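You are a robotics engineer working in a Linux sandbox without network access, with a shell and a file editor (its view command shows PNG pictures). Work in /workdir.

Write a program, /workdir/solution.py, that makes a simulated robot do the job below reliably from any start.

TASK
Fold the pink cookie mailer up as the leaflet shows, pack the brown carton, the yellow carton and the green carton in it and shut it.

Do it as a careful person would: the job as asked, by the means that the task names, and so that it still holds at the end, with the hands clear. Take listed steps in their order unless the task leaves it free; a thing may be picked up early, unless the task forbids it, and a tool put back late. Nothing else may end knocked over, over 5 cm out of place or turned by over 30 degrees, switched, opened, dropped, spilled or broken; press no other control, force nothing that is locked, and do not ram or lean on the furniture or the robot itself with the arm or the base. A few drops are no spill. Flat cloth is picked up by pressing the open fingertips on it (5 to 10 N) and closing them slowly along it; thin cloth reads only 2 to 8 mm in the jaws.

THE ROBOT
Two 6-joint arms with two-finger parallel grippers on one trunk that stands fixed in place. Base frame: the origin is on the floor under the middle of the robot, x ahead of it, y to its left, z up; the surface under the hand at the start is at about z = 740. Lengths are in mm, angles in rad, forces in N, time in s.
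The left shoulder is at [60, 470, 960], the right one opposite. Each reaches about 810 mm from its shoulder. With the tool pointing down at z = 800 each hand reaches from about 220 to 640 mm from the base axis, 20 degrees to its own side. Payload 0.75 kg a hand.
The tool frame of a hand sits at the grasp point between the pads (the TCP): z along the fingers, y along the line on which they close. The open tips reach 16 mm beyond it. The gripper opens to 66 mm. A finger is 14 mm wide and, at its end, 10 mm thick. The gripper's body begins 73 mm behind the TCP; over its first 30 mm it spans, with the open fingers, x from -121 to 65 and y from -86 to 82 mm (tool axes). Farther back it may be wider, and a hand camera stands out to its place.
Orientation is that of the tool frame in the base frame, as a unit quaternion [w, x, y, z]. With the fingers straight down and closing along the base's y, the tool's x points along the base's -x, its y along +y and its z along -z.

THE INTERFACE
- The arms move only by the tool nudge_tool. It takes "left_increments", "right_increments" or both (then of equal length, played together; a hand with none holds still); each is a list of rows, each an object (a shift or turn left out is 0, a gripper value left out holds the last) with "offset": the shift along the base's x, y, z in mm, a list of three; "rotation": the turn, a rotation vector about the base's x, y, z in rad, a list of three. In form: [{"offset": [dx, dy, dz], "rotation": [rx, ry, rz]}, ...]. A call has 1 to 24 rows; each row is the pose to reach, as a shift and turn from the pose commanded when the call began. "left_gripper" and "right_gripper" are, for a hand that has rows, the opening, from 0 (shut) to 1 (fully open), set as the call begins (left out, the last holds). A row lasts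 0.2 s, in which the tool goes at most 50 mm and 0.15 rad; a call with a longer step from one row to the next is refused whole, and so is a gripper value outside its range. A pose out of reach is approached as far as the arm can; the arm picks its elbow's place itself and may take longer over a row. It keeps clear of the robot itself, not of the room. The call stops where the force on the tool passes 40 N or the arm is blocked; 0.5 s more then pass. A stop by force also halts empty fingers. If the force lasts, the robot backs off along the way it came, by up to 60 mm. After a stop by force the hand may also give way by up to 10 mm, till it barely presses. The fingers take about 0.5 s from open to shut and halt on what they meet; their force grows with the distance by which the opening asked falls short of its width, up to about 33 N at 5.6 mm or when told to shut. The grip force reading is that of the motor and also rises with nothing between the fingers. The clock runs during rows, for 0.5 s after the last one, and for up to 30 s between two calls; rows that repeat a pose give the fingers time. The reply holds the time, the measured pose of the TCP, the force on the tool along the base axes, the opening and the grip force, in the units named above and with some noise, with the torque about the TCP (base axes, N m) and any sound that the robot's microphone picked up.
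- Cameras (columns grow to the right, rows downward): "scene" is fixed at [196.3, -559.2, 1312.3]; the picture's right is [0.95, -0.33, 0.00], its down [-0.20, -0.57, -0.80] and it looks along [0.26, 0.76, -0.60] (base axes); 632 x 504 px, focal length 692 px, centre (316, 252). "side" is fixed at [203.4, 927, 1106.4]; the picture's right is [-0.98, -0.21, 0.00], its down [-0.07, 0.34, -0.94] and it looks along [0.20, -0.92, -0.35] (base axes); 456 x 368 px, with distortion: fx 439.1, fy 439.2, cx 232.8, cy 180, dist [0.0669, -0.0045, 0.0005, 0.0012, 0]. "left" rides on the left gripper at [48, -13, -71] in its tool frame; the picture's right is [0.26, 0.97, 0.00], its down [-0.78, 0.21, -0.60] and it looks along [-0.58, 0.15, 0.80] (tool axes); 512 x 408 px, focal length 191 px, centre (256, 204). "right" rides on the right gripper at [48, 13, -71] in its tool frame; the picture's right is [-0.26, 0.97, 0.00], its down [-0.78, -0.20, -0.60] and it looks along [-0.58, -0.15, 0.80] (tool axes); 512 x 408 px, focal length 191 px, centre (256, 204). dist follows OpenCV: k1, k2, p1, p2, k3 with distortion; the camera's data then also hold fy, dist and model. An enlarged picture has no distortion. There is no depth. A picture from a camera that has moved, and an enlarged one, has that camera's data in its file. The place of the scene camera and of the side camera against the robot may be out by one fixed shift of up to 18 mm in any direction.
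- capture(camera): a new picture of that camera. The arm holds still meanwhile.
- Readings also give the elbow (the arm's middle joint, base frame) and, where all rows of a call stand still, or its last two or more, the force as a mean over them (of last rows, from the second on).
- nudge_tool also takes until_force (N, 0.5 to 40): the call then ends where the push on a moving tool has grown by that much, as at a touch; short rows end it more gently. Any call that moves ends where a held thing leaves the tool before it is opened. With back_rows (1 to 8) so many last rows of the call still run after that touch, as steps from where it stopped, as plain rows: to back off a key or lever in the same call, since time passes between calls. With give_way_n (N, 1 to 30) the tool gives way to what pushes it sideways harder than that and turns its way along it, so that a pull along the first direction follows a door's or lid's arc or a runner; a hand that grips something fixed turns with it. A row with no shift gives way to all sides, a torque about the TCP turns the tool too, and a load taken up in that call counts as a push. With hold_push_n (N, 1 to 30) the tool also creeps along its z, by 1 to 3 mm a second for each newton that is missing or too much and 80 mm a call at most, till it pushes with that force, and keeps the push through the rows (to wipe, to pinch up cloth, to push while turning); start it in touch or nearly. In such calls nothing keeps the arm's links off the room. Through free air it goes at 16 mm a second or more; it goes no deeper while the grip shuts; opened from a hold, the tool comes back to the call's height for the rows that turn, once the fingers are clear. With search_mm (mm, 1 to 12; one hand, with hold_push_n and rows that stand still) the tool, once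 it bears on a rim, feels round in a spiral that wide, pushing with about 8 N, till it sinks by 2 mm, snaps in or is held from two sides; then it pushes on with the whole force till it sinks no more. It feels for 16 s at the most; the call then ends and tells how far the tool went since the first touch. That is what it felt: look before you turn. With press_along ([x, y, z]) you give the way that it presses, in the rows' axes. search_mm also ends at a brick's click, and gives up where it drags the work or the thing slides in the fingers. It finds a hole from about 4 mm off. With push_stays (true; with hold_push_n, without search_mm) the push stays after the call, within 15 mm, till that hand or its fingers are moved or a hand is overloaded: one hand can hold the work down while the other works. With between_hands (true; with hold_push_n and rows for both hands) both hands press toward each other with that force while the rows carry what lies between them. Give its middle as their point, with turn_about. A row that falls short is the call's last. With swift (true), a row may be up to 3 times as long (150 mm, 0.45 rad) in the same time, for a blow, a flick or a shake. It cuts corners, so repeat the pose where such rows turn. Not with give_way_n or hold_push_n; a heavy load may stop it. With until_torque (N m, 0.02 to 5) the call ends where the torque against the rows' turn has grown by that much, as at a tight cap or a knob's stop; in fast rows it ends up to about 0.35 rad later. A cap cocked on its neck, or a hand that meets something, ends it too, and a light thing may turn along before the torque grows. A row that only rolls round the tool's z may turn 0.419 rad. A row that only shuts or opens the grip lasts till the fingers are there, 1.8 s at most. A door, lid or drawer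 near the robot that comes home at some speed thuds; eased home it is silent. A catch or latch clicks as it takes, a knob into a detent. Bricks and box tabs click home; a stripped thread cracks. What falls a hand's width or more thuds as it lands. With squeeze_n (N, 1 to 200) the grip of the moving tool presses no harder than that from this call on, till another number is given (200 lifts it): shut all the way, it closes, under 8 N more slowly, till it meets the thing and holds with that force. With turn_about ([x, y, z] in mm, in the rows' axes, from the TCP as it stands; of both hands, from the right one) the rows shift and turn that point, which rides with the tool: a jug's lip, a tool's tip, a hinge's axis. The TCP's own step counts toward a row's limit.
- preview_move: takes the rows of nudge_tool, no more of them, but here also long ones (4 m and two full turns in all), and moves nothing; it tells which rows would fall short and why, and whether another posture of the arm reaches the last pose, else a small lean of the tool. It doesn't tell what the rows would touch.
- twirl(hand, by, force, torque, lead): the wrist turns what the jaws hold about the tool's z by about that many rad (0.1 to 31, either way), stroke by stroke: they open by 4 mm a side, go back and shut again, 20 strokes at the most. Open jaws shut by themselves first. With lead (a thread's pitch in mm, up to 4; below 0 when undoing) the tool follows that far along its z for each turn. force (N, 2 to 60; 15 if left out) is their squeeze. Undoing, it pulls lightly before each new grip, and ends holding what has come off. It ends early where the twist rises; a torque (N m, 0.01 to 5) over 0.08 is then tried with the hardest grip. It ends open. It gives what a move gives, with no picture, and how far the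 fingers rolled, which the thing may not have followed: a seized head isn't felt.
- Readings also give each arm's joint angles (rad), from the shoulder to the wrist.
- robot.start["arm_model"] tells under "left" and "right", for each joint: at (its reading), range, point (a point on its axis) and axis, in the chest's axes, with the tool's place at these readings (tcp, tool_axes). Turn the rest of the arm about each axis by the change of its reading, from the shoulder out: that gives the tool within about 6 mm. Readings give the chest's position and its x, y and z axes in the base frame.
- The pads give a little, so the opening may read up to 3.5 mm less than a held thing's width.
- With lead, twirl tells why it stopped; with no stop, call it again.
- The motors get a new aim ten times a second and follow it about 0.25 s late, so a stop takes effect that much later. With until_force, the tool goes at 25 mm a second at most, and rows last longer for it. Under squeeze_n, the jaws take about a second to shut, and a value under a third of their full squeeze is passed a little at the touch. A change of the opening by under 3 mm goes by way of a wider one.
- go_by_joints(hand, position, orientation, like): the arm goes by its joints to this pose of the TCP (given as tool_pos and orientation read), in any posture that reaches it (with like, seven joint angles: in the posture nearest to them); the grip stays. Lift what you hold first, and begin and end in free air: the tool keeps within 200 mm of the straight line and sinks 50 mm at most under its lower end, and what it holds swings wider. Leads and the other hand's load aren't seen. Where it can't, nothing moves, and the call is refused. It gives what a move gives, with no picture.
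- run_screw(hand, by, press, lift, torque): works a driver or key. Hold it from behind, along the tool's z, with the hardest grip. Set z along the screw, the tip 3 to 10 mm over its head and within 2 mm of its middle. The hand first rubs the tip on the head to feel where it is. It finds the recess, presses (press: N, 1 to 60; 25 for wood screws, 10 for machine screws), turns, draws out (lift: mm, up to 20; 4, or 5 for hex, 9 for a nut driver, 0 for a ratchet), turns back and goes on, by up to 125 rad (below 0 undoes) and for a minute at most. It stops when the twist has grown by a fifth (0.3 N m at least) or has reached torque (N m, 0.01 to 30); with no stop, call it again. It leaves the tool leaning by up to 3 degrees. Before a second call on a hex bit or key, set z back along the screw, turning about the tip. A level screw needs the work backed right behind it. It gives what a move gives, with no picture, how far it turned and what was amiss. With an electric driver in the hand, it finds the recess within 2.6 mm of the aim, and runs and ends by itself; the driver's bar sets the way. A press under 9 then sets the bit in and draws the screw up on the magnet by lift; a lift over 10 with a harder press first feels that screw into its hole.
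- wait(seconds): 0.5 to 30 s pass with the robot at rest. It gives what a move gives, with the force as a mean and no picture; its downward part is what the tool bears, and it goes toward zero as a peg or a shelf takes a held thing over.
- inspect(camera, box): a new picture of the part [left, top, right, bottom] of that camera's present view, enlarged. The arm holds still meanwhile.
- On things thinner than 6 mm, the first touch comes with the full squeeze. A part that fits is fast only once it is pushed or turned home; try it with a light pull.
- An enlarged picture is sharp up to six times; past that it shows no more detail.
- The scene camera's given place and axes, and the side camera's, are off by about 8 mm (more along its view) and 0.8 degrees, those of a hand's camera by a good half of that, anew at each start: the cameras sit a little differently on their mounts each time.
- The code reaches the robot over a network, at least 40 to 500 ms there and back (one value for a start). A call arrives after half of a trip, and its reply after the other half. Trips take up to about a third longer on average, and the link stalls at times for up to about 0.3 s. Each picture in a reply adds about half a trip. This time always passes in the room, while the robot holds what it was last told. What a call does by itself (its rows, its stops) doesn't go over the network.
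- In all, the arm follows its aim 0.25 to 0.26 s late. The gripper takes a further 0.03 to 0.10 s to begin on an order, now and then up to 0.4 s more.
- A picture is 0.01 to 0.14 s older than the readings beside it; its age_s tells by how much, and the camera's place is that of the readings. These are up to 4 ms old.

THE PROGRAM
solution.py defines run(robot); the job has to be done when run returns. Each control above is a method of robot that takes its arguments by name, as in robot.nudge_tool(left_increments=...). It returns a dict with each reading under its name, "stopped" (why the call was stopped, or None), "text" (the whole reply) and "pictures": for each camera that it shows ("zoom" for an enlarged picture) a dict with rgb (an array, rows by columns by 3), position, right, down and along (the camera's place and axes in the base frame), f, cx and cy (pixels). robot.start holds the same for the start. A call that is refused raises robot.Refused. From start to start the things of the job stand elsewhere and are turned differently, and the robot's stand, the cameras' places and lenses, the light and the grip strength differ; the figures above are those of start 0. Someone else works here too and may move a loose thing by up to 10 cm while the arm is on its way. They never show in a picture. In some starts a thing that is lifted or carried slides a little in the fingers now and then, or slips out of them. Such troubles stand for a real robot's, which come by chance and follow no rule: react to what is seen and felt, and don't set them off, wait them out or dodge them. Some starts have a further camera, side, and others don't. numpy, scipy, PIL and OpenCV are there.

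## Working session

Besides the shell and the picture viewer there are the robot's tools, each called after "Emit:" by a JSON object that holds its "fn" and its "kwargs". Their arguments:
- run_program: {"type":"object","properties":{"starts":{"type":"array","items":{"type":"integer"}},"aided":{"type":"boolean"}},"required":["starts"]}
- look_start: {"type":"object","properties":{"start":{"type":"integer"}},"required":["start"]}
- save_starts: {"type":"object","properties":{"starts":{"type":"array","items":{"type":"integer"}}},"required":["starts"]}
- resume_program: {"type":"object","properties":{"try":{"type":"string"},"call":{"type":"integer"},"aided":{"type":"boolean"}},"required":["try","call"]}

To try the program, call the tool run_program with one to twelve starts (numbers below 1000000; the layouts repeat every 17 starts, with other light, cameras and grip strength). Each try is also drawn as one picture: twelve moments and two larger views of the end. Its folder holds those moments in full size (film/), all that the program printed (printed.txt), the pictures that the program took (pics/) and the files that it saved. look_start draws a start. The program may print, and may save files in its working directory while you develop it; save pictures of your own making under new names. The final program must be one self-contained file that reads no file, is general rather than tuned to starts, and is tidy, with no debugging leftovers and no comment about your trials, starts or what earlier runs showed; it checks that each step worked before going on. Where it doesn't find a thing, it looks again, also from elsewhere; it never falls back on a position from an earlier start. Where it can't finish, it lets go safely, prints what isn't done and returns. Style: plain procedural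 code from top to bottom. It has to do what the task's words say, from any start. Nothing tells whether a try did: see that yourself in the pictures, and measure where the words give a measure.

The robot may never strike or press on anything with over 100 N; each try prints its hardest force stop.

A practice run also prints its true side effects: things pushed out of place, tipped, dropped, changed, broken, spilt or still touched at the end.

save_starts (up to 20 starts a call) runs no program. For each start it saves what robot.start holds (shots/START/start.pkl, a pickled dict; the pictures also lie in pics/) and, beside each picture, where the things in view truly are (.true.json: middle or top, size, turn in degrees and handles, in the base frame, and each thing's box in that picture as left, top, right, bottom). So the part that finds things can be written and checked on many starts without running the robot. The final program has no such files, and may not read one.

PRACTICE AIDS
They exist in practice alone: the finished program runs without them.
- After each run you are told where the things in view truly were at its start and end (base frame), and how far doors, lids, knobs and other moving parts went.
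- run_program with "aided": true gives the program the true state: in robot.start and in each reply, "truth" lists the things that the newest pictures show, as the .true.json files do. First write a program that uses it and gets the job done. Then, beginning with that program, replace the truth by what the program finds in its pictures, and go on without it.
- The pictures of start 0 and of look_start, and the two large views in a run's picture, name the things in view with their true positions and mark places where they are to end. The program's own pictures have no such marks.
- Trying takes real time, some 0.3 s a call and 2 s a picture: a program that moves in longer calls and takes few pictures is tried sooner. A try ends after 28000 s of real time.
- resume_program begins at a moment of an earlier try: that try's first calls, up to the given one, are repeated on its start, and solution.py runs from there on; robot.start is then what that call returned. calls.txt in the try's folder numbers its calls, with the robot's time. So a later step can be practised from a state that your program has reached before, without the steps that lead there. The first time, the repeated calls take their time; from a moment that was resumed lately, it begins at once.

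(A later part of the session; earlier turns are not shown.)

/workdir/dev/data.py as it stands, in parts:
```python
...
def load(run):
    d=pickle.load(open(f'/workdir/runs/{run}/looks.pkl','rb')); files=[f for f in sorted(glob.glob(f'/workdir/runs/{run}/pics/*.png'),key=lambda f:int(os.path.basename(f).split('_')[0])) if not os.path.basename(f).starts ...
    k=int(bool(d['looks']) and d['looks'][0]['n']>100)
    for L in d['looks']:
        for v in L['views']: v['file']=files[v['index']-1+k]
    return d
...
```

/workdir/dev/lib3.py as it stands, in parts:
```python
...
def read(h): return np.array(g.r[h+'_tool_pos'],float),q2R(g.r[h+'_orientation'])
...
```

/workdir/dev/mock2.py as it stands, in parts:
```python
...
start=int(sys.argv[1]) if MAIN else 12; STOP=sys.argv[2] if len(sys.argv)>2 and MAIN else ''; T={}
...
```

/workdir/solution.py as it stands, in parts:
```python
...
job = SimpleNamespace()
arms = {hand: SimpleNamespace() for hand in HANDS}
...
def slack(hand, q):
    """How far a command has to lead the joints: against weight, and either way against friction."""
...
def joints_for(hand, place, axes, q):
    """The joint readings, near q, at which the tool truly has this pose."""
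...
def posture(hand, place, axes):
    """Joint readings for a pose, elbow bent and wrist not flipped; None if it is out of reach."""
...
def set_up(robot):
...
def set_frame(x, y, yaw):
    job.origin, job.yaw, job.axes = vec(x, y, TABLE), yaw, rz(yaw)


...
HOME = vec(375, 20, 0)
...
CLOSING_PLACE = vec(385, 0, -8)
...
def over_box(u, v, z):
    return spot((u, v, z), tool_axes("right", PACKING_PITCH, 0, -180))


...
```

```bash
cd /workdir; cat f/p1_arms.py; cat f/p8_run.py
```

```text
"""Folds the pink cookie mailer, packs the three cartons in it and shuts it.

The program looks at the mailer, takes the next step that it still needs, and looks again.

Lengths are in mm, forces in N, angles in degrees and joint angles in rad. The mailer's frame
stands on the table under the middle of its floor: u toward the lid, v to the left, z up.
A waypoint is (place of the TCP, tool axes, force to exert), all in the base frame.
"""
import collections
import itertools
import math
import re
from types import SimpleNamespace

import cv2
import numpy as np
from scipy.optimize import least_squares
from scipy.spatial.transform import Rotation

HANDS = ("left", "right")
SIDE = {"left": 1, "right": -1}
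OTHER = {"left": "right", "right": "left"}
TABLE = 740.0
OPEN = 66.0
UP = np.array([0.0, 0.0, 1.0])
ZERO = np.zeros(3)
TIP = np.array([0.0, 0.0, 14.0])
FINGERS_DOWN = np.diag([-1.0, 1.0, -1.0])

job = SimpleNamespace()
arms = {hand: SimpleNamespace() for hand in HANDS}


class Trouble(Exception):
    """A step can't go on as planned."""


def need(ok, why):
    if not ok:
        raise Trouble(why)


# ---------------------------------------------------------------- geometry

def vec(*values):
    return np.array(values, float)


def norm(v):
    return float(np.linalg.norm(v))


def sin(angle):
    return math.sin(math.radians(angle))


def cos(angle):
    return math.cos(math.radians(angle))


def wrap(angle, period=360):
    return (angle + period / 2) % period - period / 2


def rotation(v):
    x, y, z = v
    angle = math.sqrt(x * x + y * y + z * z) + 1e-12
    k = np.array([[0, -z, y], [z, 0, -x], [-y, x, 0]]) / angle
    return np.eye(3) + math.sin(angle) * k + (1 - math.cos(angle)) * k @ k


def rotvec(axes):
    return Rotation.from_matrix(axes).as_rotvec()


def rx(angle):
    return rotation([math.radians(angle), 0, 0])


def ry(angle):
    return rotation([0, math.radians(angle), 0])


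def rz(angle):
    return rotation([0, 0, math.radians(angle)])


def tool_axes(hand, back, out, roll):
    """Fingers down, rolled, then the wrist leant out to its own side and back from the robot."""
    return ry(back) @ rx(-SIDE[hand] * out) @ rz(SIDE[hand] * roll) @ FINGERS_DOWN


def tip_corner(axes, toward):
    """The corner of the shut fingertips that leads in a direction, in tool axes."""
    x, y, _ = toward @ axes
    return vec(7 * np.sign(x) * (abs(x) > 0.03), 9.7 * np.sign(y) * (abs(y) > 0.03), 14)


# ---------------------------------------------------------------- the arms

JOINTS = [0, 1, 3, 4, 5, 6]
FRICTION = vec(3.2, 8.3, 7.3, 3.5, 4.3, 3) * 1e-3    # rad by which a joint trails its command
SAG = vec(0, 3.1, 2.6, 14, 9, 0) * 1e-3              # rad per N m of the arm's own weight
GIVE = vec(8, 3.5, 3.5, 8, 6.5, 15) * 1e-6           # rad per N mm of outer load
MASSES = vec(0.8, 0.35, 0.4, 0.12, 0.55)


def chain(hand, q):
    """The TCP, the tool axes, and each joint's axis and point, at these joint angles."""
    at, axes, points, tcp, tool = arms[hand].model
    turn, shift = np.eye(3), job.chest
    joint_axes, joint_points = [], []
    for angle, axis, point in zip(q - at, axes, points):
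        joint_axes.append(turn @ axis)
        joint_points.append(turn @ point + shift)
        step = rotation(axis * angle)
        shift = shift + turn @ (point - step @ point)
        turn = turn @ step
    return turn @ tcp + shift, turn @ tool, np.array(joint_axes), np.array(joint_points)


def jacobian(hand, q):
    place, axes, joint_axes, points = chain(hand, q)
    return place, axes, np.vstack([np.cross(joint_axes, place - points).T, joint_axes.T])


def slack(hand, q):
    """How far a command has to lead the joints: against weight, and either way against friction."""
    place, axes, joint_axes, points = chain(hand, q)
    centres = np.vstack([(points[1:4] + points[2:5]) / 2, points[5], place + axes @ vec(-12, 0, -115)])
    torque = np.zeros(6)
    for j in range(1, 6):
        lever = centres[j - 1:] - points[j]
        moment = joint_axes[j, 0] * lever[:, 1] - joint_axes[j, 1] * lever[:, 0]
        torque[j] = moment @ MASSES[j - 1:] * 9.81e-3
    return SAG * torque, FRICTION + vec(0, 1.6e-3 * abs(torque[1]), 0, 0, 0, 0)


def true_pose(hand, q, fix=None):
    """Where the tool truly is. fix: offsets of the joints, the camera's mount and the shoulder."""
    fix = arms[hand].fix if fix is None else fix
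    place, axes = chain(hand, q + fix[:6])[:2]
    return place + fix[12:], axes


def joints_for(hand, place, axes, q):
    """The joint readings, near q, at which the tool truly has this pose."""
    fix = arms[hand].fix
    q = q + fix[:6]
    for _ in range(40):
        now, now_axes, jac = jacobian(hand, q)
        error = np.r_[place - fix[12:] - now, 200 * rotvec(axes @ now_axes.T)]
        if norm(error) < 0.02:
            break
        jac[3:] *= 200
        step = np.linalg.solve(jac.T @ jac + 10 * np.eye(6), jac.T @ error)
        q = q + step * min(1, 0.4 / np.abs(step).max())
        q[2] = max(q[2], 0.12)
    return q - fix[:6]


def posture(hand, place, axes):
    """Joint readings for a pose, elbow bent and wrist not flipped; None if it is out of reach."""
    arm = arms[hand]
    x, y, _ = place - job.chest - arm.model[2][0]
    heading = -SIDE[hand] * math.atan2(y, x)
    upright = vec(heading, 0.3, 1.5, 0, 1.35, heading)
    for seed in (arm.q, None):
        seed = joints_for(hand, place, FINGERS_DOWN, upright) if seed is None else seed
        q = joints_for(hand, place, axes, seed)
        if q[4] < 0:
            flipped = q * vec(1, 1, 1, 1, -1, 1) + vec(0, 0, 0, math.pi, 0, math.pi)
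            q = joints_for(hand, place, axes, flipped)
        q = wrap(q, 2 * math.pi)
        inside = (q > arm.limits[:, 0] + 0.05).all() and (q < arm.limits[:, 1] - 0.03).all()
        if inside and q[2] > 0.25 and q[4] > 0 and norm(true_pose(hand, q)[0] - place) < 0.2:
            return q
    return None


def read_joints(hand):
    return np.array(job.reading[hand + "_joint angles"])[JOINTS]


def read_pose(hand):
    w, x, y, z = job.reading[hand + "_orientation"]
    return np.array(job.reading[hand + "_tool_pos"], float), Rotation.from_quat([x, y, z, w]).as_matrix()


def measured(hand):
    return true_pose(hand, read_joints(hand))


def width(hand):
    return job.reading[hand + "_grip_width"]


def call(control, **arguments):
    try:
        reply = getattr(job.robot, control)(**arguments)
    except job.robot.Refused as refusal:
        raise Trouble(f"{control} was refused: {refusal}")
    if "left_tool_pos" in reply:
        job.reading = reply
        job.clicks += "click" in reply["text"]
    return reply


def take_up_from_here():
    """Goes on from the poses that the hands stand in; what they are commanded to is no longer known well."""
    for hand, arm in arms.items():
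        arm.q, arm.aim = read_joints(hand), (*measured(hand), ZERO)
        arm.lead, arm.bend, arm.lost = np.zeros(6), np.zeros(6), True


def regain(hand):
    """A move by the joints to where the hand is makes its command known again."""
    arm = arms[hand]
    arm.q = np.clip(arm.q, *(arm.limits + (0.06, -0.06)).T)
    q = arm.q + slack(hand, arm.q)[0]
    place, axes = chain(hand, q)[:2]
    x, y, z, w = Rotation.from_matrix(axes).as_quat()
    try:
        call("go_by_joints", hand=hand, position=place.tolist(), orientation=[w, x, y, z],
             like=np.insert(q, 2, 0).tolist())
        arm.sent, arm.offset, arm.lost = (place, axes), UP.copy(), False
    except Trouble as trouble:
        print(trouble)


def set_up(robot):
    job.robot, job.reading, job.clicks = robot, robot.start, 0
    job.chest = np.array(robot.start["chest position"], float)
    job.cameras, job.gains = dict(robot.start["pictures"]), {}
    for hand, arm in arms.items():
        model = robot.start["arm_model"][hand]
        axes = np.array(model["axis"])[JOINTS]
        left, _, right = np.linalg.svd(np.array(model["tool_axes"]).T)
        arm.model = (np.array(model["at"])[JOINTS], axes / np.linalg.norm(axes, axis=1)[:, None],
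                     np.array(model["point"])[JOINTS], np.array(model["tcp"]), left @ right)
        arm.limits = np.array(model["range"])[JOINTS]
        place, tool = read_pose(hand)
        camera = job.cameras[hand]
        arm.mount = (tool.T @ (camera["position"] - place), camera_axes(camera) @ tool)
        arm.sent, arm.fix, arm.offset, arm.opening = (place, tool), np.zeros(15), UP.copy(), OPEN
    take_up_from_here()
    for arm in arms.values():
        arm.lost = False


# ---------------------------------------------------------------- moving

def line(start, end, step=30, count=None, turn=0.12):
    """Waypoints from one to another, the first left out."""
    (p0, a0, f0), (p1, a1, f1) = start, end
    spin = rotvec(a1 @ a0.T)
    length = norm(p1 - p0) + 0.7 * norm(f1 - f0)
    count = count or max(1, math.ceil(length / step), math.ceil(norm(spin) / turn))
    return [(p0 + (p1 - p0) * k, rotation(spin * k) @ a0, f0 + (f1 - f0) * k)
            for k in np.arange(1, count + 1) / count]


def through(hand, waypoints, step):
    path, last = [], arms[hand].aim
    for waypoint in waypoints if isinstance(waypoints, list) else [waypoints]:
        path += line(last, waypoint, step)
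        last = waypoint
    return path


def commands(hand, path):
    """Poses to command so that the soft arm follows a path, and whether it ends with a slow move."""
    arm, poses = arms[hand], []
    bent, travel = arm.q + arm.bend, np.zeros(6)
    for place, axes, force in path:
        arm.q = joints_for(hand, place + arm.offset, axes, arm.q)
        arm.bend = GIVE * (jacobian(hand, arm.q)[2].T @ np.r_[force, np.cross(axes @ TIP, force)])
        step = arm.q + arm.bend - bent
        bent = bent + step
        arm.lead = np.clip(arm.lead + step / 0.0015, -1, 1)
        sag, friction = slack(hand, arm.q)
        command = np.clip(bent + sag + friction * arm.lead, *(arm.limits + (0.015, -0.015)).T)
        poses.append((*chain(hand, command)[:2], ZERO))
        travel = np.where(travel * step >= 0, travel + step, step)
        if norm(place - arm.aim[0]) > 0.5:
            arm.heading = (place - arm.aim[0]) / norm(place - arm.aim[0])
        arm.aim = place, axes, force
    return poses, np.abs(step).max() < 0.02 and (np.abs(travel[:3]) > 0.002).any()


def send(rows, grips, options):
    """Plays rows of commanded poses in calls of the length allowed; returns why it stopped, if it did."""
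    for first in range(0, max(map(len, rows.values())), 24):
        arguments = dict(options)
        for hand, poses in rows.items():
            place, axes = arms[hand].sent
            arguments[hand + "_increments"] = [
                {"offset": (p - place).tolist(), "rotation": rotvec(a @ axes.T).tolist()}
                for p, a, _ in poses[first:first + 24]]
            if hand in grips:
                arguments[hand + "_gripper"] = grips[hand] / OPEN
        reply = call("nudge_tool", **arguments)
        if reply["stopped"]:
            for hand, arm in arms.items():
                arm.sent = read_pose(hand)
            return reply["stopped"]
        short = re.search(r"\w+ hand out of reach.*?row (\d+)", reply["text"])
        for hand, poses in rows.items():
            arms[hand].sent = poses[first:first + (int(short[1]) if short else 24)][-1][:2]
        if short:
            return short[0]
    return None


def play(paths, grips=None, free=False, again=True, **options):
    """Moves the hands along their paths together. free: they touch nothing, so what is missed is learnt."""
    grips = grips or {}
    count = max(map(len, paths.values()))
    paths = {hand: path + [path[-1]] * (count - len(path)) for hand, path in paths.items()}
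    plans = {hand: commands(hand, path) for hand, path in paths.items()}
    rows = {hand: [(*arms[hand].sent, ZERO)] for hand in paths}
    for i in range(count):
        parts = max(len(line(rows[hand][-1], plans[hand][0][i], 48, turn=0.145)) for hand in paths)
        for hand in paths:
            rows[hand] += line(rows[hand][-1], plans[hand][0][i], count=parts)
    for hand, opening in grips.items():
        arms[hand].opening = opening
    stopped = send({hand: poses[1:] for hand, poses in rows.items()}, grips, options)
    if stopped:
        rest = {hand: paths.get(hand, [arms[hand].aim]) for hand in HANDS}
        take_up_from_here()
        need(again and "left the tool" in stopped and not job.carrying, stopped)
        misses = [sum(norm(paths[hand][i][0] - measured(hand)[0]) for hand in paths) for i in range(count)]
        done = int(np.argmin(misses))
        rest = {hand: path[min(done, len(path) - 1):] + path[-1:] for hand, path in rest.items()}
        return play(rest, grips, False, False, **options)
    for hand, (_, slow) in plans.items():
        arm = arms[hand]
        if free and not arm.aim[2].any():
            miss = arm.aim[0] - measured(hand)[0]
            arm.lost |= norm(miss) > 14
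            arm.offset = np.clip(arm.offset + 0.5 * slow * np.clip(miss, -4, 4), -12, 12)
    return job.reading


def move(hand, waypoints, step=30, grip=None, **options):
    return play({hand: through(hand, waypoints, step)}, {} if grip is None else {hand: grip}, **options)


def move_both(waypoints, step, **options):
    return play({hand: through(hand, waypoints[hand], step) for hand in HANDS}, **options)


def set_grip(hand, opening, **options):
    return play({hand: [arms[hand].aim]}, {hand: opening}, **options)


def swing(goals, grips=None):
    """Takes hands through free air to their goals, all joints turning evenly."""
    paths = {}
    for hand, goal in goals.items():
        if arms[hand].lost:
            regain(hand)
        start, end = arms[hand].q, posture(hand, *goal[:2])
        need(end is not None, f"the {hand} hand can't reach {np.round(goal[0])}")
        probe = [(*true_pose(hand, start + (end - start) * k), ZERO) for k in np.linspace(0, 1, 7)]
        pace = max(max(norm(b[0] - a[0]) / 44, norm(rotvec(b[1] @ a[1].T)) / 0.13)
                   for a, b in zip(probe, probe[1:]))
        count = max(1, math.ceil(6 * pace), math.ceil(np.abs(end - start).max() / 0.16))
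        paths[hand] = [(*true_pose(hand, start + (end - start) * k), ZERO)
                       for k in np.arange(1, count + 1) / count]
    play(paths, grips, free=True)


def settle(hand):
    """Comes up to the aim again from the same side, with the command corrected, till the tool is on it."""
    arm = arms[hand]
    place, axes, _ = arm.aim
    for _ in range(2):
        miss = place - measured(hand)[0]
        if norm(miss) < 1.6:
            break
        arm.offset = np.clip(arm.offset + 0.8 * miss, -14, 14)
        play({hand: [(place - back * arm.heading, axes, ZERO) for back in (8, 8, 4, 1.5, 0)]})


def dwell(seconds):
    """A crease that is held bent for a while springs back less."""
    call("wait", seconds=seconds)


def shifted(waypoint, u=0, v=0, z=0, back=0):
    """A waypoint without force, shifted along the mailer's axes and back along the fingers."""
    place, axes, _ = waypoint
    return place + job.axes @ vec(u, v, z) - back * axes[:, 2], axes, ZERO


def pressing(waypoint, force):
    return waypoint[0], waypoint[1], -force * UP




# ---------------------------------------------------------------- the job

TRIES = 7


def let_go():
    """Stops pressing, opens fingers that hold something, and draws both hands back and up."""
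    for hand in HANDS:
        try:
            if hand == "right" and job.carrying and width(hand) > 23:
                put_back()
            opening = min(OPEN, width(hand) + 22) if width(hand) > 1 else 0
            move(hand, shifted(arms[hand].aim), grip=opening, squeeze_n=200)
            if arms[hand].aim[0][2] < TABLE + 230:
                move(hand, shifted(arms[hand].aim, back=50), 12)
                move(hand, shifted(arms[hand].aim, v=SIDE[hand] * 60, z=TABLE + 250 - arms[hand].aim[0][2]), 20)
        except Trouble as trouble:
            print(f"the {hand} hand couldn't draw back: {trouble}")
    job.carrying = None


def next_step():
    """The step that is needed next, with its arguments; None once the job is done."""
    if not job.trusted:
        return (calibrate,)
    if job.lowered and tuck_is_in():
        return None if lid_is_shut() else (press_lid,)
    if job.lowered:
        return (lead_tuck_in,) if lid_slope() < 76 else (lower_lid,)
    if all(side_is_shut(hand) for hand in HANDS):
        for colour in COLOURS:
            if colour not in job.packed:
                return pack, colour
        for hand in HANDS:
            if not (tuck_is_folded() and wing_is_folded(hand)):
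                return fold_flaps, hand
        return (lower_lid,)
    if job.angles["back"] < 20 and in_the_way():
        return set_aside, *in_the_way()
    if job.angles["back"] < 20 and distance_from(SCOOPING_PLACE) > (45 if front_is_started() else 25):
        return (slide_blank,)
    if job.angles["back"] < 55:
        return (raise_front_and_back,)
    if job.angles["front"] < 74:
        return (crease_front,)
    for hand in HANDS:
        if not (side_is_shut(hand) or ear_is_in(hand, "back") and ear_is_in(hand, "front")):
            return fold_ears, hand
    return shut_side, "right" if side_is_shut("left") else "left"


def look_after(step):
    if not job.trusted:
        return
    if step not in (calibrate, set_aside):
        look()
    if step is pack:
        find_packed()
    if step in (calibrate, set_aside, slide_blank, pack) or step is shut_side and all(map(side_is_shut, HANDS)):
        find_cartons()


def attempt(step, *arguments):
    """Takes a step, and looks at what it has done."""
    try:
        step(*arguments)
    except Trouble as trouble:
        print(f"{step.__name__}: {trouble}")
        let_go()
    for tries_left in (2, 1, 0):
        try:
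            return look_after(step)
        except Trouble as trouble:
            need(tries_left, trouble)
            let_go()


def run(robot):
    set_up(robot)
    job.carrying, job.lowered, job.cartons, job.packed, job.trusted = None, False, {}, {}, []
    set_frame(*HOME)
    job.angles, job.changed = {name: 0.0 for name in PANELS if name != "floor"}, set()
    tries = collections.Counter()
    try:
        for step in iter(next_step, None):
            tries[step] += 1
            need(tries[step] <= TRIES, f"{step[0].__name__} didn't work in {TRIES} tries")
            attempt(*step)
        print("The mailer is folded, packed and shut.")
        swing({hand: parked(hand) for hand in HANDS})
    except Trouble as trouble:
        print("The job isn't done:", trouble)
        let_go()
```

```bash
cd /workdir; sed -n 392,457p runs/116_start206/calls.txt | awk '{printf "%s %s %s | ", $1,$2,$4} END{print ""}'; ls runs/116_start206/pics | tail -n 24 | tr '\n' ' '; ls runs/116_start206/film
```

```text
392 718.2 nudge_tool | 393 719.8 nudge_tool | 394 722.4 nudge_tool | 395 725.4 nudge_tool | 396 725.4 inspect | 397 725.6 inspect | 398 725.7 inspect | 399 725.9 inspect | 400 726.8 inspect | 401 727.0 inspect | 402 730.2 nudge_tool | 403 730.3 capture | 404 731.6 nudge_tool | 405 731.7 capture | 406 733.1 nudge_tool | 407 733.2 capture | 408 738.5 nudge_tool | 409 739.3 nudge_tool | 410 739.4 inspect | 411 741.4 nudge_tool | 412 743.0 nudge_tool | 413 744.4 nudge_tool | 414 746.2 nudge_tool | 415 747.0 nudge_tool | 416 748.4 nudge_tool | 417 749.6 nudge_tool | 418 755.1 nudge_tool | 419 756.1 nudge_tool | 420 759.6 nudge_tool | 421 762.5 nudge_tool | 422 762.6 inspect | 423 762.7 inspect | 424 762.9 inspect | 425 763.6 capture | 426 764.9 nudge_tool | 427 766.5 nudge_tool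 | 428 768.1 nudge_tool | 429 770.3 nudge_tool | 430 771.4 nudge_tool | 431 773.3 nudge_tool | 432 774.9 nudge_tool | 433 775.9 nudge_tool | 434 776.7 nudge_tool | 435 777.5 nudge_tool | 436 778.7 nudge_tool | 437 779.5 go_by_joints | 438 780.4 go_by_joints | 439 785.5 nudge_tool | 440 786.4 nudge_tool | 441 787.3 nudge_tool | 442 788.2 go_by_joints | 443 789.0 go_by_joints | 444 792.7 nudge_tool | 445 793.5 nudge_tool | 446 795.1 nudge_tool | 447 796.5 nudge_tool | 448 797.3 nudge_tool | 449 799.1 nudge_tool | 450 801.3 nudge_tool | 451 802.2 go_by_joints | 452 803.3 go_by_joints | 453 806.8 nudge_tool | 454 807.7 nudge_tool | 455 808.5 nudge_tool | 456 810.3 nudge_tool | 457 811.8 nudge_tool | 
442_zoom.json 442_zoom.png 443_zoom.json 443_zoom.png 444_zoom.json 444_zoom.png 445_zoom.json 445_zoom.png 448_right.json 448_right.png 450_right.json 450_right.png 452_right.json 452_right.png 455_zoom.json 455_zoom.png 467_zoom.json 467_zoom.png 468_zoom.json 468_zoom.png 469_zoom.json 469_zoom.png 470_right.json 470_right.png 00_0s.png
01_24s.png
02_75s.png
03_101s.png
04_132s.png
05_187s.png
06_267s.png
07_331s.png
08_422s.png
09_528s.png
10_730s.png
11_812s.png
```

```bash
cd /workdir; cat runs/116_start206/pics/470_right.json | head -c 900; echo; sed -n 1,60p dev/mock2.py; python3 - <<'E'
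import pickle,glob,numpy as np
p=sorted(glob.glob('/workdir/shots/*/start.pkl'))[0]
s=pickle.load(open(p,'rb'))
print(p); print(np.round(s['arm_model']['right']['range'],2))
E
```

```text
{"position": [407.8, 54.1, 939.4], "right": [-0.222, -0.9728, -0.0655], "down": [-0.9267, 0.1897, 0.3245], "along": [-0.3033, 0.1327, -0.9436], "f": 190.6, "cx": 256.0, "cy": 204.0, "age_s": 0.043}
"""Runs the final-style program on an ideal kinematic robot: only for vetting paths."""
import sys,pickle,glob,json,numpy as np,os,math,cv2,traceback
from scipy.spatial.transform import Rotation as Rot
src=''.join(open(f).read() for f in sorted(glob.glob('/workdir/f/p?_*.py')))
ns={}; exec(compile(src,'solution.py','exec'),ns); globals().update({k:v for k,v in ns.items() if not k.startswith('__')})
np.set_printoptions(precision=1,suppress=True,linewidth=200)
MAIN=__name__=='__main__'
start=int(sys.argv[1]) if MAIN else 12; STOP=sys.argv[2] if len(sys.argv)>2 and MAIN else ''; T={}
for f in glob.glob(f'/workdir/shots/{start}/pics/*.true.json'):
    for t in json.load(open(f))['things']: T[t['name']]=t
def caller():
    n=[f'{f.name}:{f.lineno}' for f in traceback.extract_stack() if f.filename=='solution.py' and f.name not in ('send','play','move','move_both','set_grip','swing','move_held','attempt','run')]
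    return '<'.join(n[::-1][:2])
class R:
    Refused=KeyError
    def __init__(s): s.start=pickle.load(open(f'/workdir/shots/{start}/start.pkl','rb')); s.t=0; s.n=0; s.pics=0
    def reply(s):
        r=dict(s.start); r['text']=''; r['t']=s.t; s.n+=1; r['stopped']=None
        for h in HANDS:
            q=joints_for(h,*arms[h].aim[:2],arms[h].q); p,M=chain(h,q)[:2]; x,y,z,w=Rot.from_matrix(M).as_quat()
            r[h+'_tool_pos']=p; r[h+'_orientation']=[w,x,y,z]; r[h+'_joint angles']=np.insert(q,2,0); r[h+'_grip_width']=arms[h].opening or (40 if job.carrying else 8.5)
        return r
    def nudge_tool(s,**k): s.t+=.9+.2*len(k.get('left_increments') or k['right_increments']); return s.reply()
    def inspect(s,**k): s.t+=.4; s.pics+=1; return s.reply()
    capture=go_by_joints=wait=inspect
NAMES=['tip']*2+['finger']*8+['rail','plate','cam','d405','mount','body','wrist']
_HP={}
def hp(h,w):
    k=(h,round(w))
    if k not in _HP:
        X=[block_edges(*b) for b in hand_blocks(h,w)]; _HP[k]=(np.vstack(X),np.concatenate([[n]*len(x) for n,x in zip(NAMES,X)]))
    return _HP[k]
_PP={}
for n_,p_ in PANELS.items():
    poly_=np.array(p_[3],np.float32); lo_,hi_=poly_.min(0),poly_.max(0)
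    pts_=[(u,v) for u in np.arange(lo_[0]+3,hi_[0],8) for v in np.arange(lo_[1]+3,hi_[1],8) if cv2.pointPolygonTest(poly_,(float(u),float(v)),False)>0]
    pts_+=[tuple(x) for a,b in zip(poly_,np.roll(poly_,-1,0)) for x in np.linspace(a,b,max(2,int(norm(a-b)/5)))]
    _PP[n_]=np.c_[np.array(pts_),np.full(len(pts_),1.2)]
H=np.full(table_grid(5).shape[:2],999.); G0=table_grid(5)[0,0,:2]
def clearance(pose,w,only,free):
    out={}; F=panel_frames(job.angles); W={h:hp(h,w[h])[0]@pose[h][1].T+pose[h][0] for h in pose}
    for h in only:
        X,N=hp(h,w[h]); p,A=pose[h]; B=hand_blocks(h,w[h]); o=OTHER[h]; m=N!='tip'
        if h=='right' and PH[0]:
            c=np.round((W[h][:,:2]-G0)/5).astype(int); np.minimum.at(H,(c[:,1],c[:,0]),W[h][:,2]-740)
        i=W[h][m][:,2].argmin()
        if N[m][i]!='finger' or W[h][m][i,2]<741: out[h[0]+':'+N[m][i]+'-table']=W[h][m][i,2]-742.5
        d=gap_to_blocks(W[h],STAND)[:,0]; out[h[0]+':'+N[d.argmin()]+'-stand']=d.min()
        d=(556+(W[h][:,2]-740)*.25-W[h][:,0])+(W[h][:,1]<-10)*99; out[h[0]+':'+N[d.argmin()]+'-leaflet']=d.min()
        for a,b in ((h,o),(o,h)):
            d=gap_to_blocks((W[a]-pose[b][0])@pose[b][1],hand_blocks(b,w[b])); i,j=np.unravel_index(d.argmin(),d.shape); nm={a:hp(a,w[a])[1][i],b:NAMES[j]}
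            k='l:%s-r:%s'%(nm['left'],nm['right']); out[k]=min(out.get(k,99),d.min())
        for n,X in _PP.items():
            d=gap_to_blocks((to_base(X@F[n][0].T+F[n][1])-p)@A,B).min(0)-1.2
            for j in np.where(d<12)[0]:
                if j<10 and not free: continue
                if j<10 and abs(F[n][0][2,2])>.999 and F[n][1][2]<1: continue
                k=h[0]+':'+NAMES[j]+'-'+n.replace('left ','L').replace('right ','R').replace(' ',''); out[k]=min(out.get(k,99),d[j])
        for c,cp in job.cartons.items():
            d=gap_to_blocks((carton_points(cp)-p)@A,B).min(0); j=d.argmin()
/workdir/shots/0/start.pkl
[[-3.05  3.05]
 [-1.82  1.22]
 [ 0.    0.  ]
 [ 0.03  3.11]
 [-3.05  3.05]
 [-1.83  2.2 ]
 [-3.05  3.05]]
```

```bash
cd /workdir; cat f/p7_shut.py; grep -n "def parked" -A12 f/*.py | cut -d- -f3- ; grep -n "^def look(" -B32 -A45 f/p4_look.py
```

```text
# ---------------------------------------------------------------- tuck flap, wings and lid

def hold_side(hand, place):
    """Grips a finished side wall and brings the mailer to a place by it."""
    def grasp():
        return spot((-24, SIDE[hand] * 89.7, 38), tool_axes(hand, -8, 0, -180))

    swing({hand: shifted(grasp(), u=-10, v=SIDE[hand] * 70, z=20, back=70)}, {hand: 36})
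    move(hand, shifted(grasp(), back=70), free=True)
    confirm(hand)
    move(hand, shifted(grasp(), back=30), 15, free=True)
    settle(hand)
    move(hand, grasp(), 8, free=True)
    move(hand, pressing(grasp(), 8), grip=0)
    need(5 < width(hand) < 12, "the side wall isn't in the fingers")
    if distance_from(place) > 8:
        carry(hand, place, grasp)
        move(hand, pressing(grasp(), 8))
    look([OTHER[hand]])


def free_side(hand):
    move(hand, shifted(arms[hand].aim), grip=34)
    move(hand, shifted(arms[hand].aim, back=80), 15, free=True)
    move(hand, shifted(arms[hand].aim, v=SIDE[hand] * 70, z=40), free=True)


def lid_frame(back, lid):
    """The middle of the lid's crease, and axes with x out of the lid's outer face and z along the lid."""
    return vec(51.4 + 58 * cos(back), 0, CARD / 2 + 58 * sin(back)), ry(90 - back - lid)


def fold_tuck(hand):
    """Pinches the tuck flap from the side and bends it so that it rests at a good half of square."""
    back, lid, start, top = job.angles["back"], job.angles["lid"], job.angles["tuck"], 102

    def pinch(angle):
        crease, axes = lid_frame(back - (angle - start) / 25, lid - (angle - start) / 12)
        flap = axes @ ry(-angle)
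        target = crease + axes @ vec(0, 0, 99.4) + flap @ vec(0, SIDE[hand] * 56, 31)
        return spot(target, flap @ tool_axes(hand, 0, 80, 90))

    swing({hand: shifted(pinch(start), v=SIDE[hand] * 70)}, {hand: 50})
    move(hand, pinch(start), 12, free=True)
    settle(hand)
    set_grip(hand, 0)
    need(holds_card(hand), "the tuck flap isn't in the fingers")
    move(hand, [pinch(angle) for angle in np.linspace(start, top, 9)], 10)
    dwell(3)
    move(hand, [pinch(angle) for angle in np.linspace(top, 0.56 * top, 5)], 12)
    set_grip(hand, 30)
    move(hand, shifted(arms[hand].aim, v=SIDE[hand] * 70), 14, free=True)
    expect({"tuck": 54})


def fold_wing(hand):
    """Sweeps a wing round with one finger and pinches it nearly flat against the lid."""
    crease, lid = lid_frame(job.angles["back"], job.angles["lid"])
    axes, gap = lid @ tool_axes(hand, 0, 62, 90), 10

    def pad(ahead, v, opening=OPEN):
        point = vec(0, -np.sign(axes[0, 1]) * opening / 2, 14)
        return spot(crease + lid @ vec(-ahead, SIDE[hand] * v, 42), axes, point)

    pinched = pad(gap, 52, gap + 1.5)
    swing({hand: shifted(pad(-10, 185), z=90)}, {hand: OPEN})
    move(hand, [pad(-22, 160), pad(-22, 114)], 18, free=True)
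    move(hand, [pad(10, 112), pad(25, 103), pad(33, 90), pad(32, 74), pad(23, 54)], 7)
    move(hand, line(pad(23, 54), pinched, count=3), 50, grip=gap + 1.5)
    dwell(3)
    move(hand, line(pinched, pad(33, 60), count=3), 50, grip=OPEN)
    move(hand, [pad(33, 90), pad(30, 170)], 12)
    expect({hand + " wing": 95})


def tuck_is_folded():
    return job.angles["tuck"] > 42


def wing_is_folded(hand):
    return job.angles[hand + " wing"] > 89


def fold_flaps(hand):
    hold_side(OTHER[hand], HOME if hand == "left" else CLOSING_PLACE)
    if not tuck_is_folded():
        fold_tuck(hand)
        look([hand])
    if not wing_is_folded(hand):
        fold_wing(hand)
    free_side(OTHER[hand])


def lid_slope():
    """The lid's angle over the open top: 0 when shut."""
    return 180 - job.angles["back"] - job.angles["lid"]


def on_lid(slope, back, along):
    """A point of the lid's middle line, and the lid's outward normal."""
    crease = vec(51.4 + 58 * cos(back), 0, 59.3)
    return crease + along * vec(-cos(slope), 0, sin(slope)), vec(sin(slope), 0, cos(slope))


def before_front(hand, gap=0):
    return spot((-63 - gap, SIDE[hand] * 12, 34), rz(SIDE[hand] * 18) @ tool_axes(hand, 0, 62, -90))


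def lower_lid():
    """Creases the lid till it stands half open by itself; the left hand keeps the box from sliding."""
    hand, other, low = "right", "left", 33
    start, back = lid_slope(), job.angles["back"]
    axes = rz(22) @ tool_axes(hand, 0, 54, -90)

    def finger(slope, gap=0):
        point, normal = on_lid(slope, np.interp(slope, (60, max(start, 61)), (90, back)), 78)
        push = 0 if gap else np.interp(slope, (30, 95), (2, 0))
        return spot(point + normal * (CARD / 2 + gap), axes, tip_corner(axes, vec(-1, 0, -1)), -normal * push)

    swing({other: shifted(before_front(other, 8), v=110, z=70), hand: shifted(finger(start, 14), v=-120, z=40)},
          {hand: 0, other: 0})
    move(other, before_front(other, 8), free=True)
    confirm(hand)
    move(other, before_front(other), 8, free=True)
    move(hand, finger(start, 14), 25, free=True)
    move(hand, [finger(slope) for slope in np.linspace(start, low, 9)], 7)
    move(hand, [finger(45), finger(60), finger(80, 14), shifted(finger(80, 14), v=-120, z=40)], 14)
    move(other, [before_front(other, 8), shifted(before_front(other, 8), v=110, z=70)], free=True)
    expect({"lid": 26, "back": 87})
    job.lowered = True


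def tuck_is_in():
    """With the tuck flap outside, the lid springs far up."""
    return lid_slope() < 20 or lid_slope() < 33 and job.angles["tuck"] > 80


def expect_lid_at(point):
    """Expects the lid to stay as far down as a finger has pressed it."""
    slope = np.clip(math.degrees(math.atan2(point[2] - 62, 51.4 - point[0])), 0, 30)
    expect({"back": 90, "lid": 90 - slope, "tuck": 88 + 0.7 * slope})


def lead_tuck_in():
    """A left finger bends the tuck flap and draws it behind the front wall; the right hand pushes the lid home."""
    hand, other, lever = "left", "right", 33
    start, bend, back = lid_slope(), job.angles["tuck"], job.angles["back"]
    axes, rear_axes = rz(22) @ tool_axes(hand, 0, 63, -90), rz(26) @ tool_axes(other, 0, 53, -90)
    corner, rear_corner = tip_corner(axes, vec(1, 0, -1)), tip_corner(rear_axes, vec(-1, 0, -1))

    def finger(slope, tuck, gap=0):
        crease, _ = on_lid(slope, np.interp(tuck, (bend, bend + 35), (back, 88)), 99.4)
        along, normal = vec(-cos(tuck - slope), 0, -sin(tuck - slope)), vec(-sin(tuck - slope), 0, cos(tuck - slope))
        push = np.clip(tuck - bend, 0, 0.42 * tuck) * 4.4 / lever
        return spot(crease + along * lever + normal * (CARD / 2 + gap), axes, corner, -normal * push)

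    def rear(u, z, v=-18, press=0):
        return spot((u, v, z), rear_axes, rear_corner, -press * UP)

    swing({other: rear(60, 122, -158), hand: shifted(finger(start, bend, 18), v=90, z=40)}, {hand: 0, other: 0})
    move_both({other: [rear(80, 82), rear(80, 22)], hand: finger(start, bend, 18)}, 25, free=True)
    confirm(hand)
    move(other, rear(54.5, 22), 8, free=True)
    stop = rear(54.5, 22)
    settle(hand)
    move(hand, finger(start, bend), 6)
    for slope, tuck in (((start + 41) / 2, bend + 2), (41, bend + 5), (39, max(72, bend + 8)), (38, 88), (37, 101),
                        (29, 101), (21, 100)):
        brace = job.axes @ vec(-max(0, tuck - 60) / 8, 0, 0)
        play({hand: line(arms[hand].aim, finger(slope, tuck), 6), other: [(*stop[:2], brace)]})
        given = where(other, rear_corner)[0] - 54.5
        if tuck > 70 and given > 0:
            set_frame(*to_base((given, 0, 0))[:2], job.yaw)

    before = where(hand)
    move(other, [stop, rear(74, 24)], 5)
    set_frame(*to_base((max(0, where(hand)[0] - before[0] - 3), 0, 0))[:2], job.yaw)
    move(other, [rear(74, 95), rear(-6, 104, -10)], 20)
    move(other, [rear(-6, 85, -10), rear(-6, 80, -10, 5), rear(-8, 70, -10, 8)], 4)
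    away = spot((-67, 0, where(hand, corner)[2] + 4), axes, corner)
    move(hand, away, 8)
    move(other, [rear(-10, 62, -10, 9), rear(-10, 59, -10, 12)], 4)
    dwell(6)
    expect_lid_at(where(other, rear_corner))
    move(other, [rear(-10, 62, -10), rear(-10, 85, -10)], 5)
    move_both({other: rear(10, 130, -130), hand: shifted(away, v=60, z=90)}, 25)


def lid_is_shut():
    return lid_slope() < 5


def press_lid():
    hand = "left"
    axes = rz(22) @ tool_axes(hand, 0, 63, -90)
    corner = tip_corner(axes, vec(1, 0, -1))

    def finger(z, press=0):
        return spot((-24, 0, z), axes, corner, -press * UP)

    above = 75 + 76 * math.tan(math.radians(np.clip(lid_slope(), 0, 40)))
    swing({hand: shifted(finger(above + 30), v=60)}, {hand: 0})
    move(hand, finger(above), free=True)
    confirm(hand)
    move(hand, [finger(75, 3), finger(60, 4)], 5)
    move(hand, finger(58, 9), 5)
    dwell(10)
    expect_lid_at(where(hand, corner))
    move(hand, [finger(68), finger(100)], 5)
    move(hand, shifted(finger(140), v=90), free=True)
f/p3_calib.py:280:def parked(hand):
    return vec(320, SIDE[hand] * 340, TABLE + 260), tool_axes(hand, 0, 0, -45), ZERO


def fixed_cameras():
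    return [name for name in job.cameras if name not in HANDS]


def fixed_views_of_blank():
    views = [picture(name, to_base(RIM + 45 * RIM_NORMALS)) for name in fixed_cameras()]
    return [view for view in views if view]


255-def expect(angles):
256-    job.angles.update(angles)
257-    job.changed.update(angles)
258-
259-
260-def views_of_mailer(cameras):
261-    points = mailer_points()
262-    points = np.vstack([points + 25 * way for way in np.vstack([np.eye(3), -np.eye(3)])])
263-    views = [picture(name, points) for name in cameras]
264-    return [view for view in views if view]
265-
266-
267-def prepared(views):
268-    for view in views:
269-        prepare(view)
270-    return views
271-
272-
273-def track(views, busy):
274-    """Takes the mailer's shape from the pictures; tells whether they show it well, and about where expected."""
275-    shape = fit_mailer(prepared(views), busy)
276-    shown, missing = support(views, shape)
277-    if shown[0] < 1.5 * missing[0] + 40:
278-        return False
279-    near = distance_from(shape[:3]) < 45
280-    set_frame(*shape[:3])
281-    job.angles.update(zip(NAMES[1:], shape[3:]))
282-    if near:
283-        job.changed = set()
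284-    return near
285-
286-
287:def look(hands=HANDS):
288-    """Finds how the mailer stands; where it isn't found, the next pictures take in the whole table."""
289-    cameras = [name for name in job.trusted if name in hands or name not in HANDS]
290-    busy = len(hands) == 1
291-    for turn in range(4):
292-        swing({hand: viewpoint(hand, busy) for hand in hands}, {hand: OPEN for hand in hands})
293-        if track([picture(name) for name in cameras] if turn % 2 else views_of_mailer(cameras), busy and turn < 2):
294-            return
295-    need(False, "the mailer isn't to be seen as expected")
296-
297-
298-def confirm(hand):
299-    """A quick look that the mailer hasn't been moved while the hand was on its way."""
300-    views = prepared(views_of_mailer([hand, "scene"]))
301-    shape = best_place(views, shape_now())
302-    shown, missing = support(views, shape)
303-    need(distance_from(shape[:3]) < 14 or shown[0] < 3 * missing[0] + 40, "the mailer has been moved")
```

```bash
cd /workdir; cat > dev/q206.py <<'E'
import sys,pickle,glob,json,numpy as np
src=''.join(open(f).read() for f in sorted(glob.glob('/workdir/f/p?_*.py')))
exec(compile(src,'solution.py','exec'))
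np.set_printoptions(precision=2,suppress=True,linewidth=200)
class R: pass
r=R(); r.start=pickle.load(open('/workdir/shots/2/start.pkl','rb'))
set_up(r)
print(HOME, CLOSING_PLACE, job.chest, arms['right'].model[2][0])
for fr in (HOME,CLOSING_PLACE,(386,27,2),(386,27,-11),(400,10,-11)):
    set_frame(*fr); print('frame',fr)
    for u,v,z in ((4,45,100),(4,45,28),(9,45,27),(9,55,27),(-12,45,27),(4,42,70),(4,42,115),(4,-200,150)):
        w=over_box(u,v,z); q=joints_for('right',w[0],w[1],posture('right',*over_box(4,0,80)[:2])); print('  ',(u,v,z),w[0],q, slack('right',q)[0][1], slack('right',q)[1][1])
c=json.load(open('/workdir/runs/116_start206/pics/470_right.json'))
A=np.array([c['right'],c['down'],c['along']]); tool=A.T@arms['right'].mount[1]; p=np.array(c['position'])-tool@arms['right'].mount[0]
print(p, joints_for('right',p,tool,q))
E
ls shots | tr '\n' ' '; python3 dev/q206.py; sed -n '/^def viewpoint/,/^def /p' f/*.py
```

```text
0 1 10 100 101 102 103 104 105 106 107 108 109 11 110 111 112 113 114 115 116 117 118 119 12 13 14 15 16 17 18 19 2 20 23 24 27 28 3 30 31 32 33 4 5 6 7 8 9 [375.  20.   0.] [385.   0.  -8.] [ -0.   -0.  959.6] [  60. -470.  -48.]
frame [375.  20.   0.]
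   (4, 45, 100) [374.67  65.   853.31] [ 1.13  1.07  0.53 -0.29  1.41 -1.99] -0.026525132539984748 0.021990390988379224
   (4, 45, 28) [374.67  65.   781.31] [ 1.13  1.14  0.63 -0.3   1.25 -1.94] -0.026646249885684977 0.02205290316680515
   (9, 45, 27) [379.67  65.   780.31] [ 1.12  1.16  0.59 -0.3   1.26 -1.95] -0.026749968242200432 0.02210643522178087
   (9, 55, 27) [379.67  75.   780.31] [ 1.13  1.26  0.39 -0.29  1.36 -1.97] -0.027160921998391405 0.02231854038626653
   (-12, 45, 27) [358.67  65.   780.31] [ 1.15  1.1   0.72 -0.31  1.21 -1.9 ] -0.026338313438085233 0.021893968226108507
   (4, 42, 70) [374.67  62.   823.31] [ 1.13  1.07  0.63 -0.29  1.31 -1.96] -0.02642656998439237 0.021939519991944448
   (4, 42, 115) [374.67  62.   868.31] [ 1.13  1.04  0.53 -0.29  1.43 -1.99] -0.026373773498770514 0.021912270192913814
   (4, -200, 150) [ 374.67 -180.    903.31] [ 0.85  0.22  1.86 -0.31  0.87 -2.11] -0.015962461793654754 0.016538689958015357
frame [385.   0.  -8.]
   (4, 45, 100) [390.94  44.61 853.31] [ 1.09  1.04  0.58 -0.3   1.42 -1.88] -0.026324727216605222 0.021886955982763988
   (4, 45, 28) [390.94  44.61 781.31] [ 1.09  1.12  0.67 -0.31  1.26 -1.83] -0.02646936884737394 0.02196160972767687
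   (9, 45, 27) [395.89  43.91 780.31] [ 1.09  1.13  0.65 -0.31  1.26 -1.84] -0.02655036210798039 0.0220034127008931
   (9, 55, 27) [397.28  53.81 780.31] [ 1.09  1.22  0.48 -0.3   1.35 -1.86] -0.026979247849809616 0.022224773083772704
   (-12, 45, 27) [375.1   46.83 780.31] [ 1.12  1.09  0.74 -0.32  1.23 -1.79] -0.02623237188319911 0.021839288713909215
   (4, 42, 70) [390.52  41.64 823.31] [ 1.09  1.04  0.68 -0.31  1.32 -1.85] -0.026233035679307248 0.021839631318352128
   (4, 42, 115) [390.52  41.64 868.31] [ 1.09  1.01  0.59 -0.3   1.44 -1.88] -0.026162746848797477 0.021803353212282568
   (4, -200, 150) [ 356.84 -198.01  903.31] [ 0.87  0.17  1.94 -0.34  0.9  -1.93] -0.014974879537542196 0.016028970083892747
frame (386, 27, 2)
   (4, 45, 100) [384.1   71.96 853.31] [ 1.12  1.24  0.2  -0.28  1.56 -2.08] -0.027057108301629346 0.022264959123421597
   (4, 45, 28) [384.1   71.96 781.31] [ 1.12  1.22  0.47 -0.29  1.31 -2.  ] -0.027047935840875656 0.022260224950129373
   (9, 45, 27) [389.1   72.14 780.31] [ 1.11  1.26  0.4  -0.28  1.34 -2.02] -0.027160304724433988 0.02231822179325625
   (9, 55, 27) [388.75  82.13 780.31] [ 1.12  1.33  0.25 -0.28  1.42 -2.04] -0.02730128598587374 0.02239098631528967
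   (-12, 45, 27) [368.11  71.4  780.31] [ 1.14  1.15  0.61 -0.3   1.25 -1.96] -0.02670610134272108 0.022083794241404428
   (4, 42, 70) [384.21  68.96 823.31] [ 1.12  1.15  0.48 -0.28  1.38 -2.03] -0.026866855651865227 0.02216676420741431
   (4, 42, 115) [384.21  68.96 868.31] [ 1.12  1.19  0.25 -0.28  1.56 -2.08] -0.02691765810329628 0.022192984827507756
   (4, -200, 150) [ 392.65 -172.89  903.31] [ 0.83  0.26  1.8  -0.29  0.88 -2.19] -0.016781184570353092 0.016961256552440306
frame (386, 27, -11)
   (4, 45, 100) [394.27  71.24 853.31] [ 1.11  1.28  0.12 -0.3   1.65 -1.88] -0.02701091951037836 0.022241119747292055
   (4, 45, 28) [394.27  71.24 781.31] [ 1.11  1.39  0.13 -0.3   1.54 -1.84] -0.027227230692510696 0.022352764228392615
   (9, 45, 27) [399.17  70.28 780.31] [ 1.1   1.4   0.12 -0.3   1.54 -1.85] -0.027225797710708554 0.022352024624881832
   (9, 55, 27) [401.08  80.1  780.31] [ 1.11  1.4   0.12 -0.29  1.54 -1.85] -0.02722655756254734 0.022352416806476046
   (-12, 45, 27) [378.56  74.29 780.31] [ 1.14  1.34  0.21 -0.3   1.52 -1.81] -0.027219950684859096 0.022349006805088563
   (4, 42, 70) [393.69  68.29 823.31] [ 1.11  1.15  0.45 -0.29  1.46 -1.82] -0.026811004124768507 0.022137937612783744
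   (4, 42, 115) [393.69  68.29 868.31] [ 1.11  1.25  0.12 -0.3   1.68 -1.89] -0.026919698531870605 0.022194037951933213
   (4, -200, 150) [ 347.52 -169.26  903.31] [ 0.94  0.22  1.86 -0.35  0.96 -1.82] -0.01594907237898236 0.016531779292377993
frame (400, 10, -11)
   (4, 45, 100) [408.27  54.24 853.31] [ 1.08  1.29  0.12 -0.3   1.66 -1.91] -0.027011292301299006 0.022241312155509164
   (4, 45, 28) [408.27  54.24 781.31] [ 1.08  1.28  0.35 -0.3   1.42 -1.84] -0.02715895305736462 0.0223175241586398
   (9, 45, 27) [413.17  53.28 780.31] [ 1.07  1.24  0.43 -0.3   1.38 -1.84] -0.027050443658679087 0.022261519307705334
   (9, 55, 27) [415.08  63.1  780.31] [ 1.08  1.4   0.12 -0.29  1.53 -1.88] -0.027235946511395378 0.022357262715558907
   (-12, 45, 27) [392.56  57.29 780.31] [ 1.1   1.28  0.36 -0.31  1.43 -1.81] -0.027142594546926725 0.02230908105647831
   (4, 42, 70) [407.69  51.29 823.31] [ 1.08  1.24  0.29 -0.3   1.52 -1.87] -0.027095154129998855 0.02228459567999941
   (4, 42, 115) [407.69  51.29 868.31] [ 1.08  1.05  0.51 -0.29  1.48 -1.86] -0.02637241931353916 0.021911571258600854
   (4, -200, 150) [ 361.52 -186.26  903.31] [ 0.89  0.21  1.88 -0.35  0.93 -1.87] -0.015714827196657302 0.016410878553113448
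[384.6   65.1  856.34] [ 1.12  1.14  0.37 -0.29  1.49 -2.05]
def viewpoint(hand, busy=False):
    """A pose from which a hand's camera has a free view of the mailer; busy: the other hand is at work."""
    s, other = SIDE[hand], OTHER[hand]
    place, axes, _ = arms[other].aim
    obstacles = hand_points(other, arms[other].opening) @ axes.T + place + (0 if busy else 1000 * UP)
    for turn, lean, distance in ((35, 30, 300), (20, 35, 310), (0, 38, 320), (-20, 38, 320), (0, 45, 370)):
        axes = rz(s * turn) @ tool_axes(hand, 0, lean, -90)
        ray = rz(s * turn) @ vec(0, -s * sin(lean + 13), -cos(lean + 13))
        pose = (to_base((10, 0, 50)) - distance * ray - axes @ arms[hand].mount[0], axes, ZERO)
        q = posture(hand, *pose[:2])
        if q is not None and q[4] > 0.35 and room(hand, pose, OPEN, obstacles) > 45:
            return pose
    return parked(hand)


def expect(angles):
```

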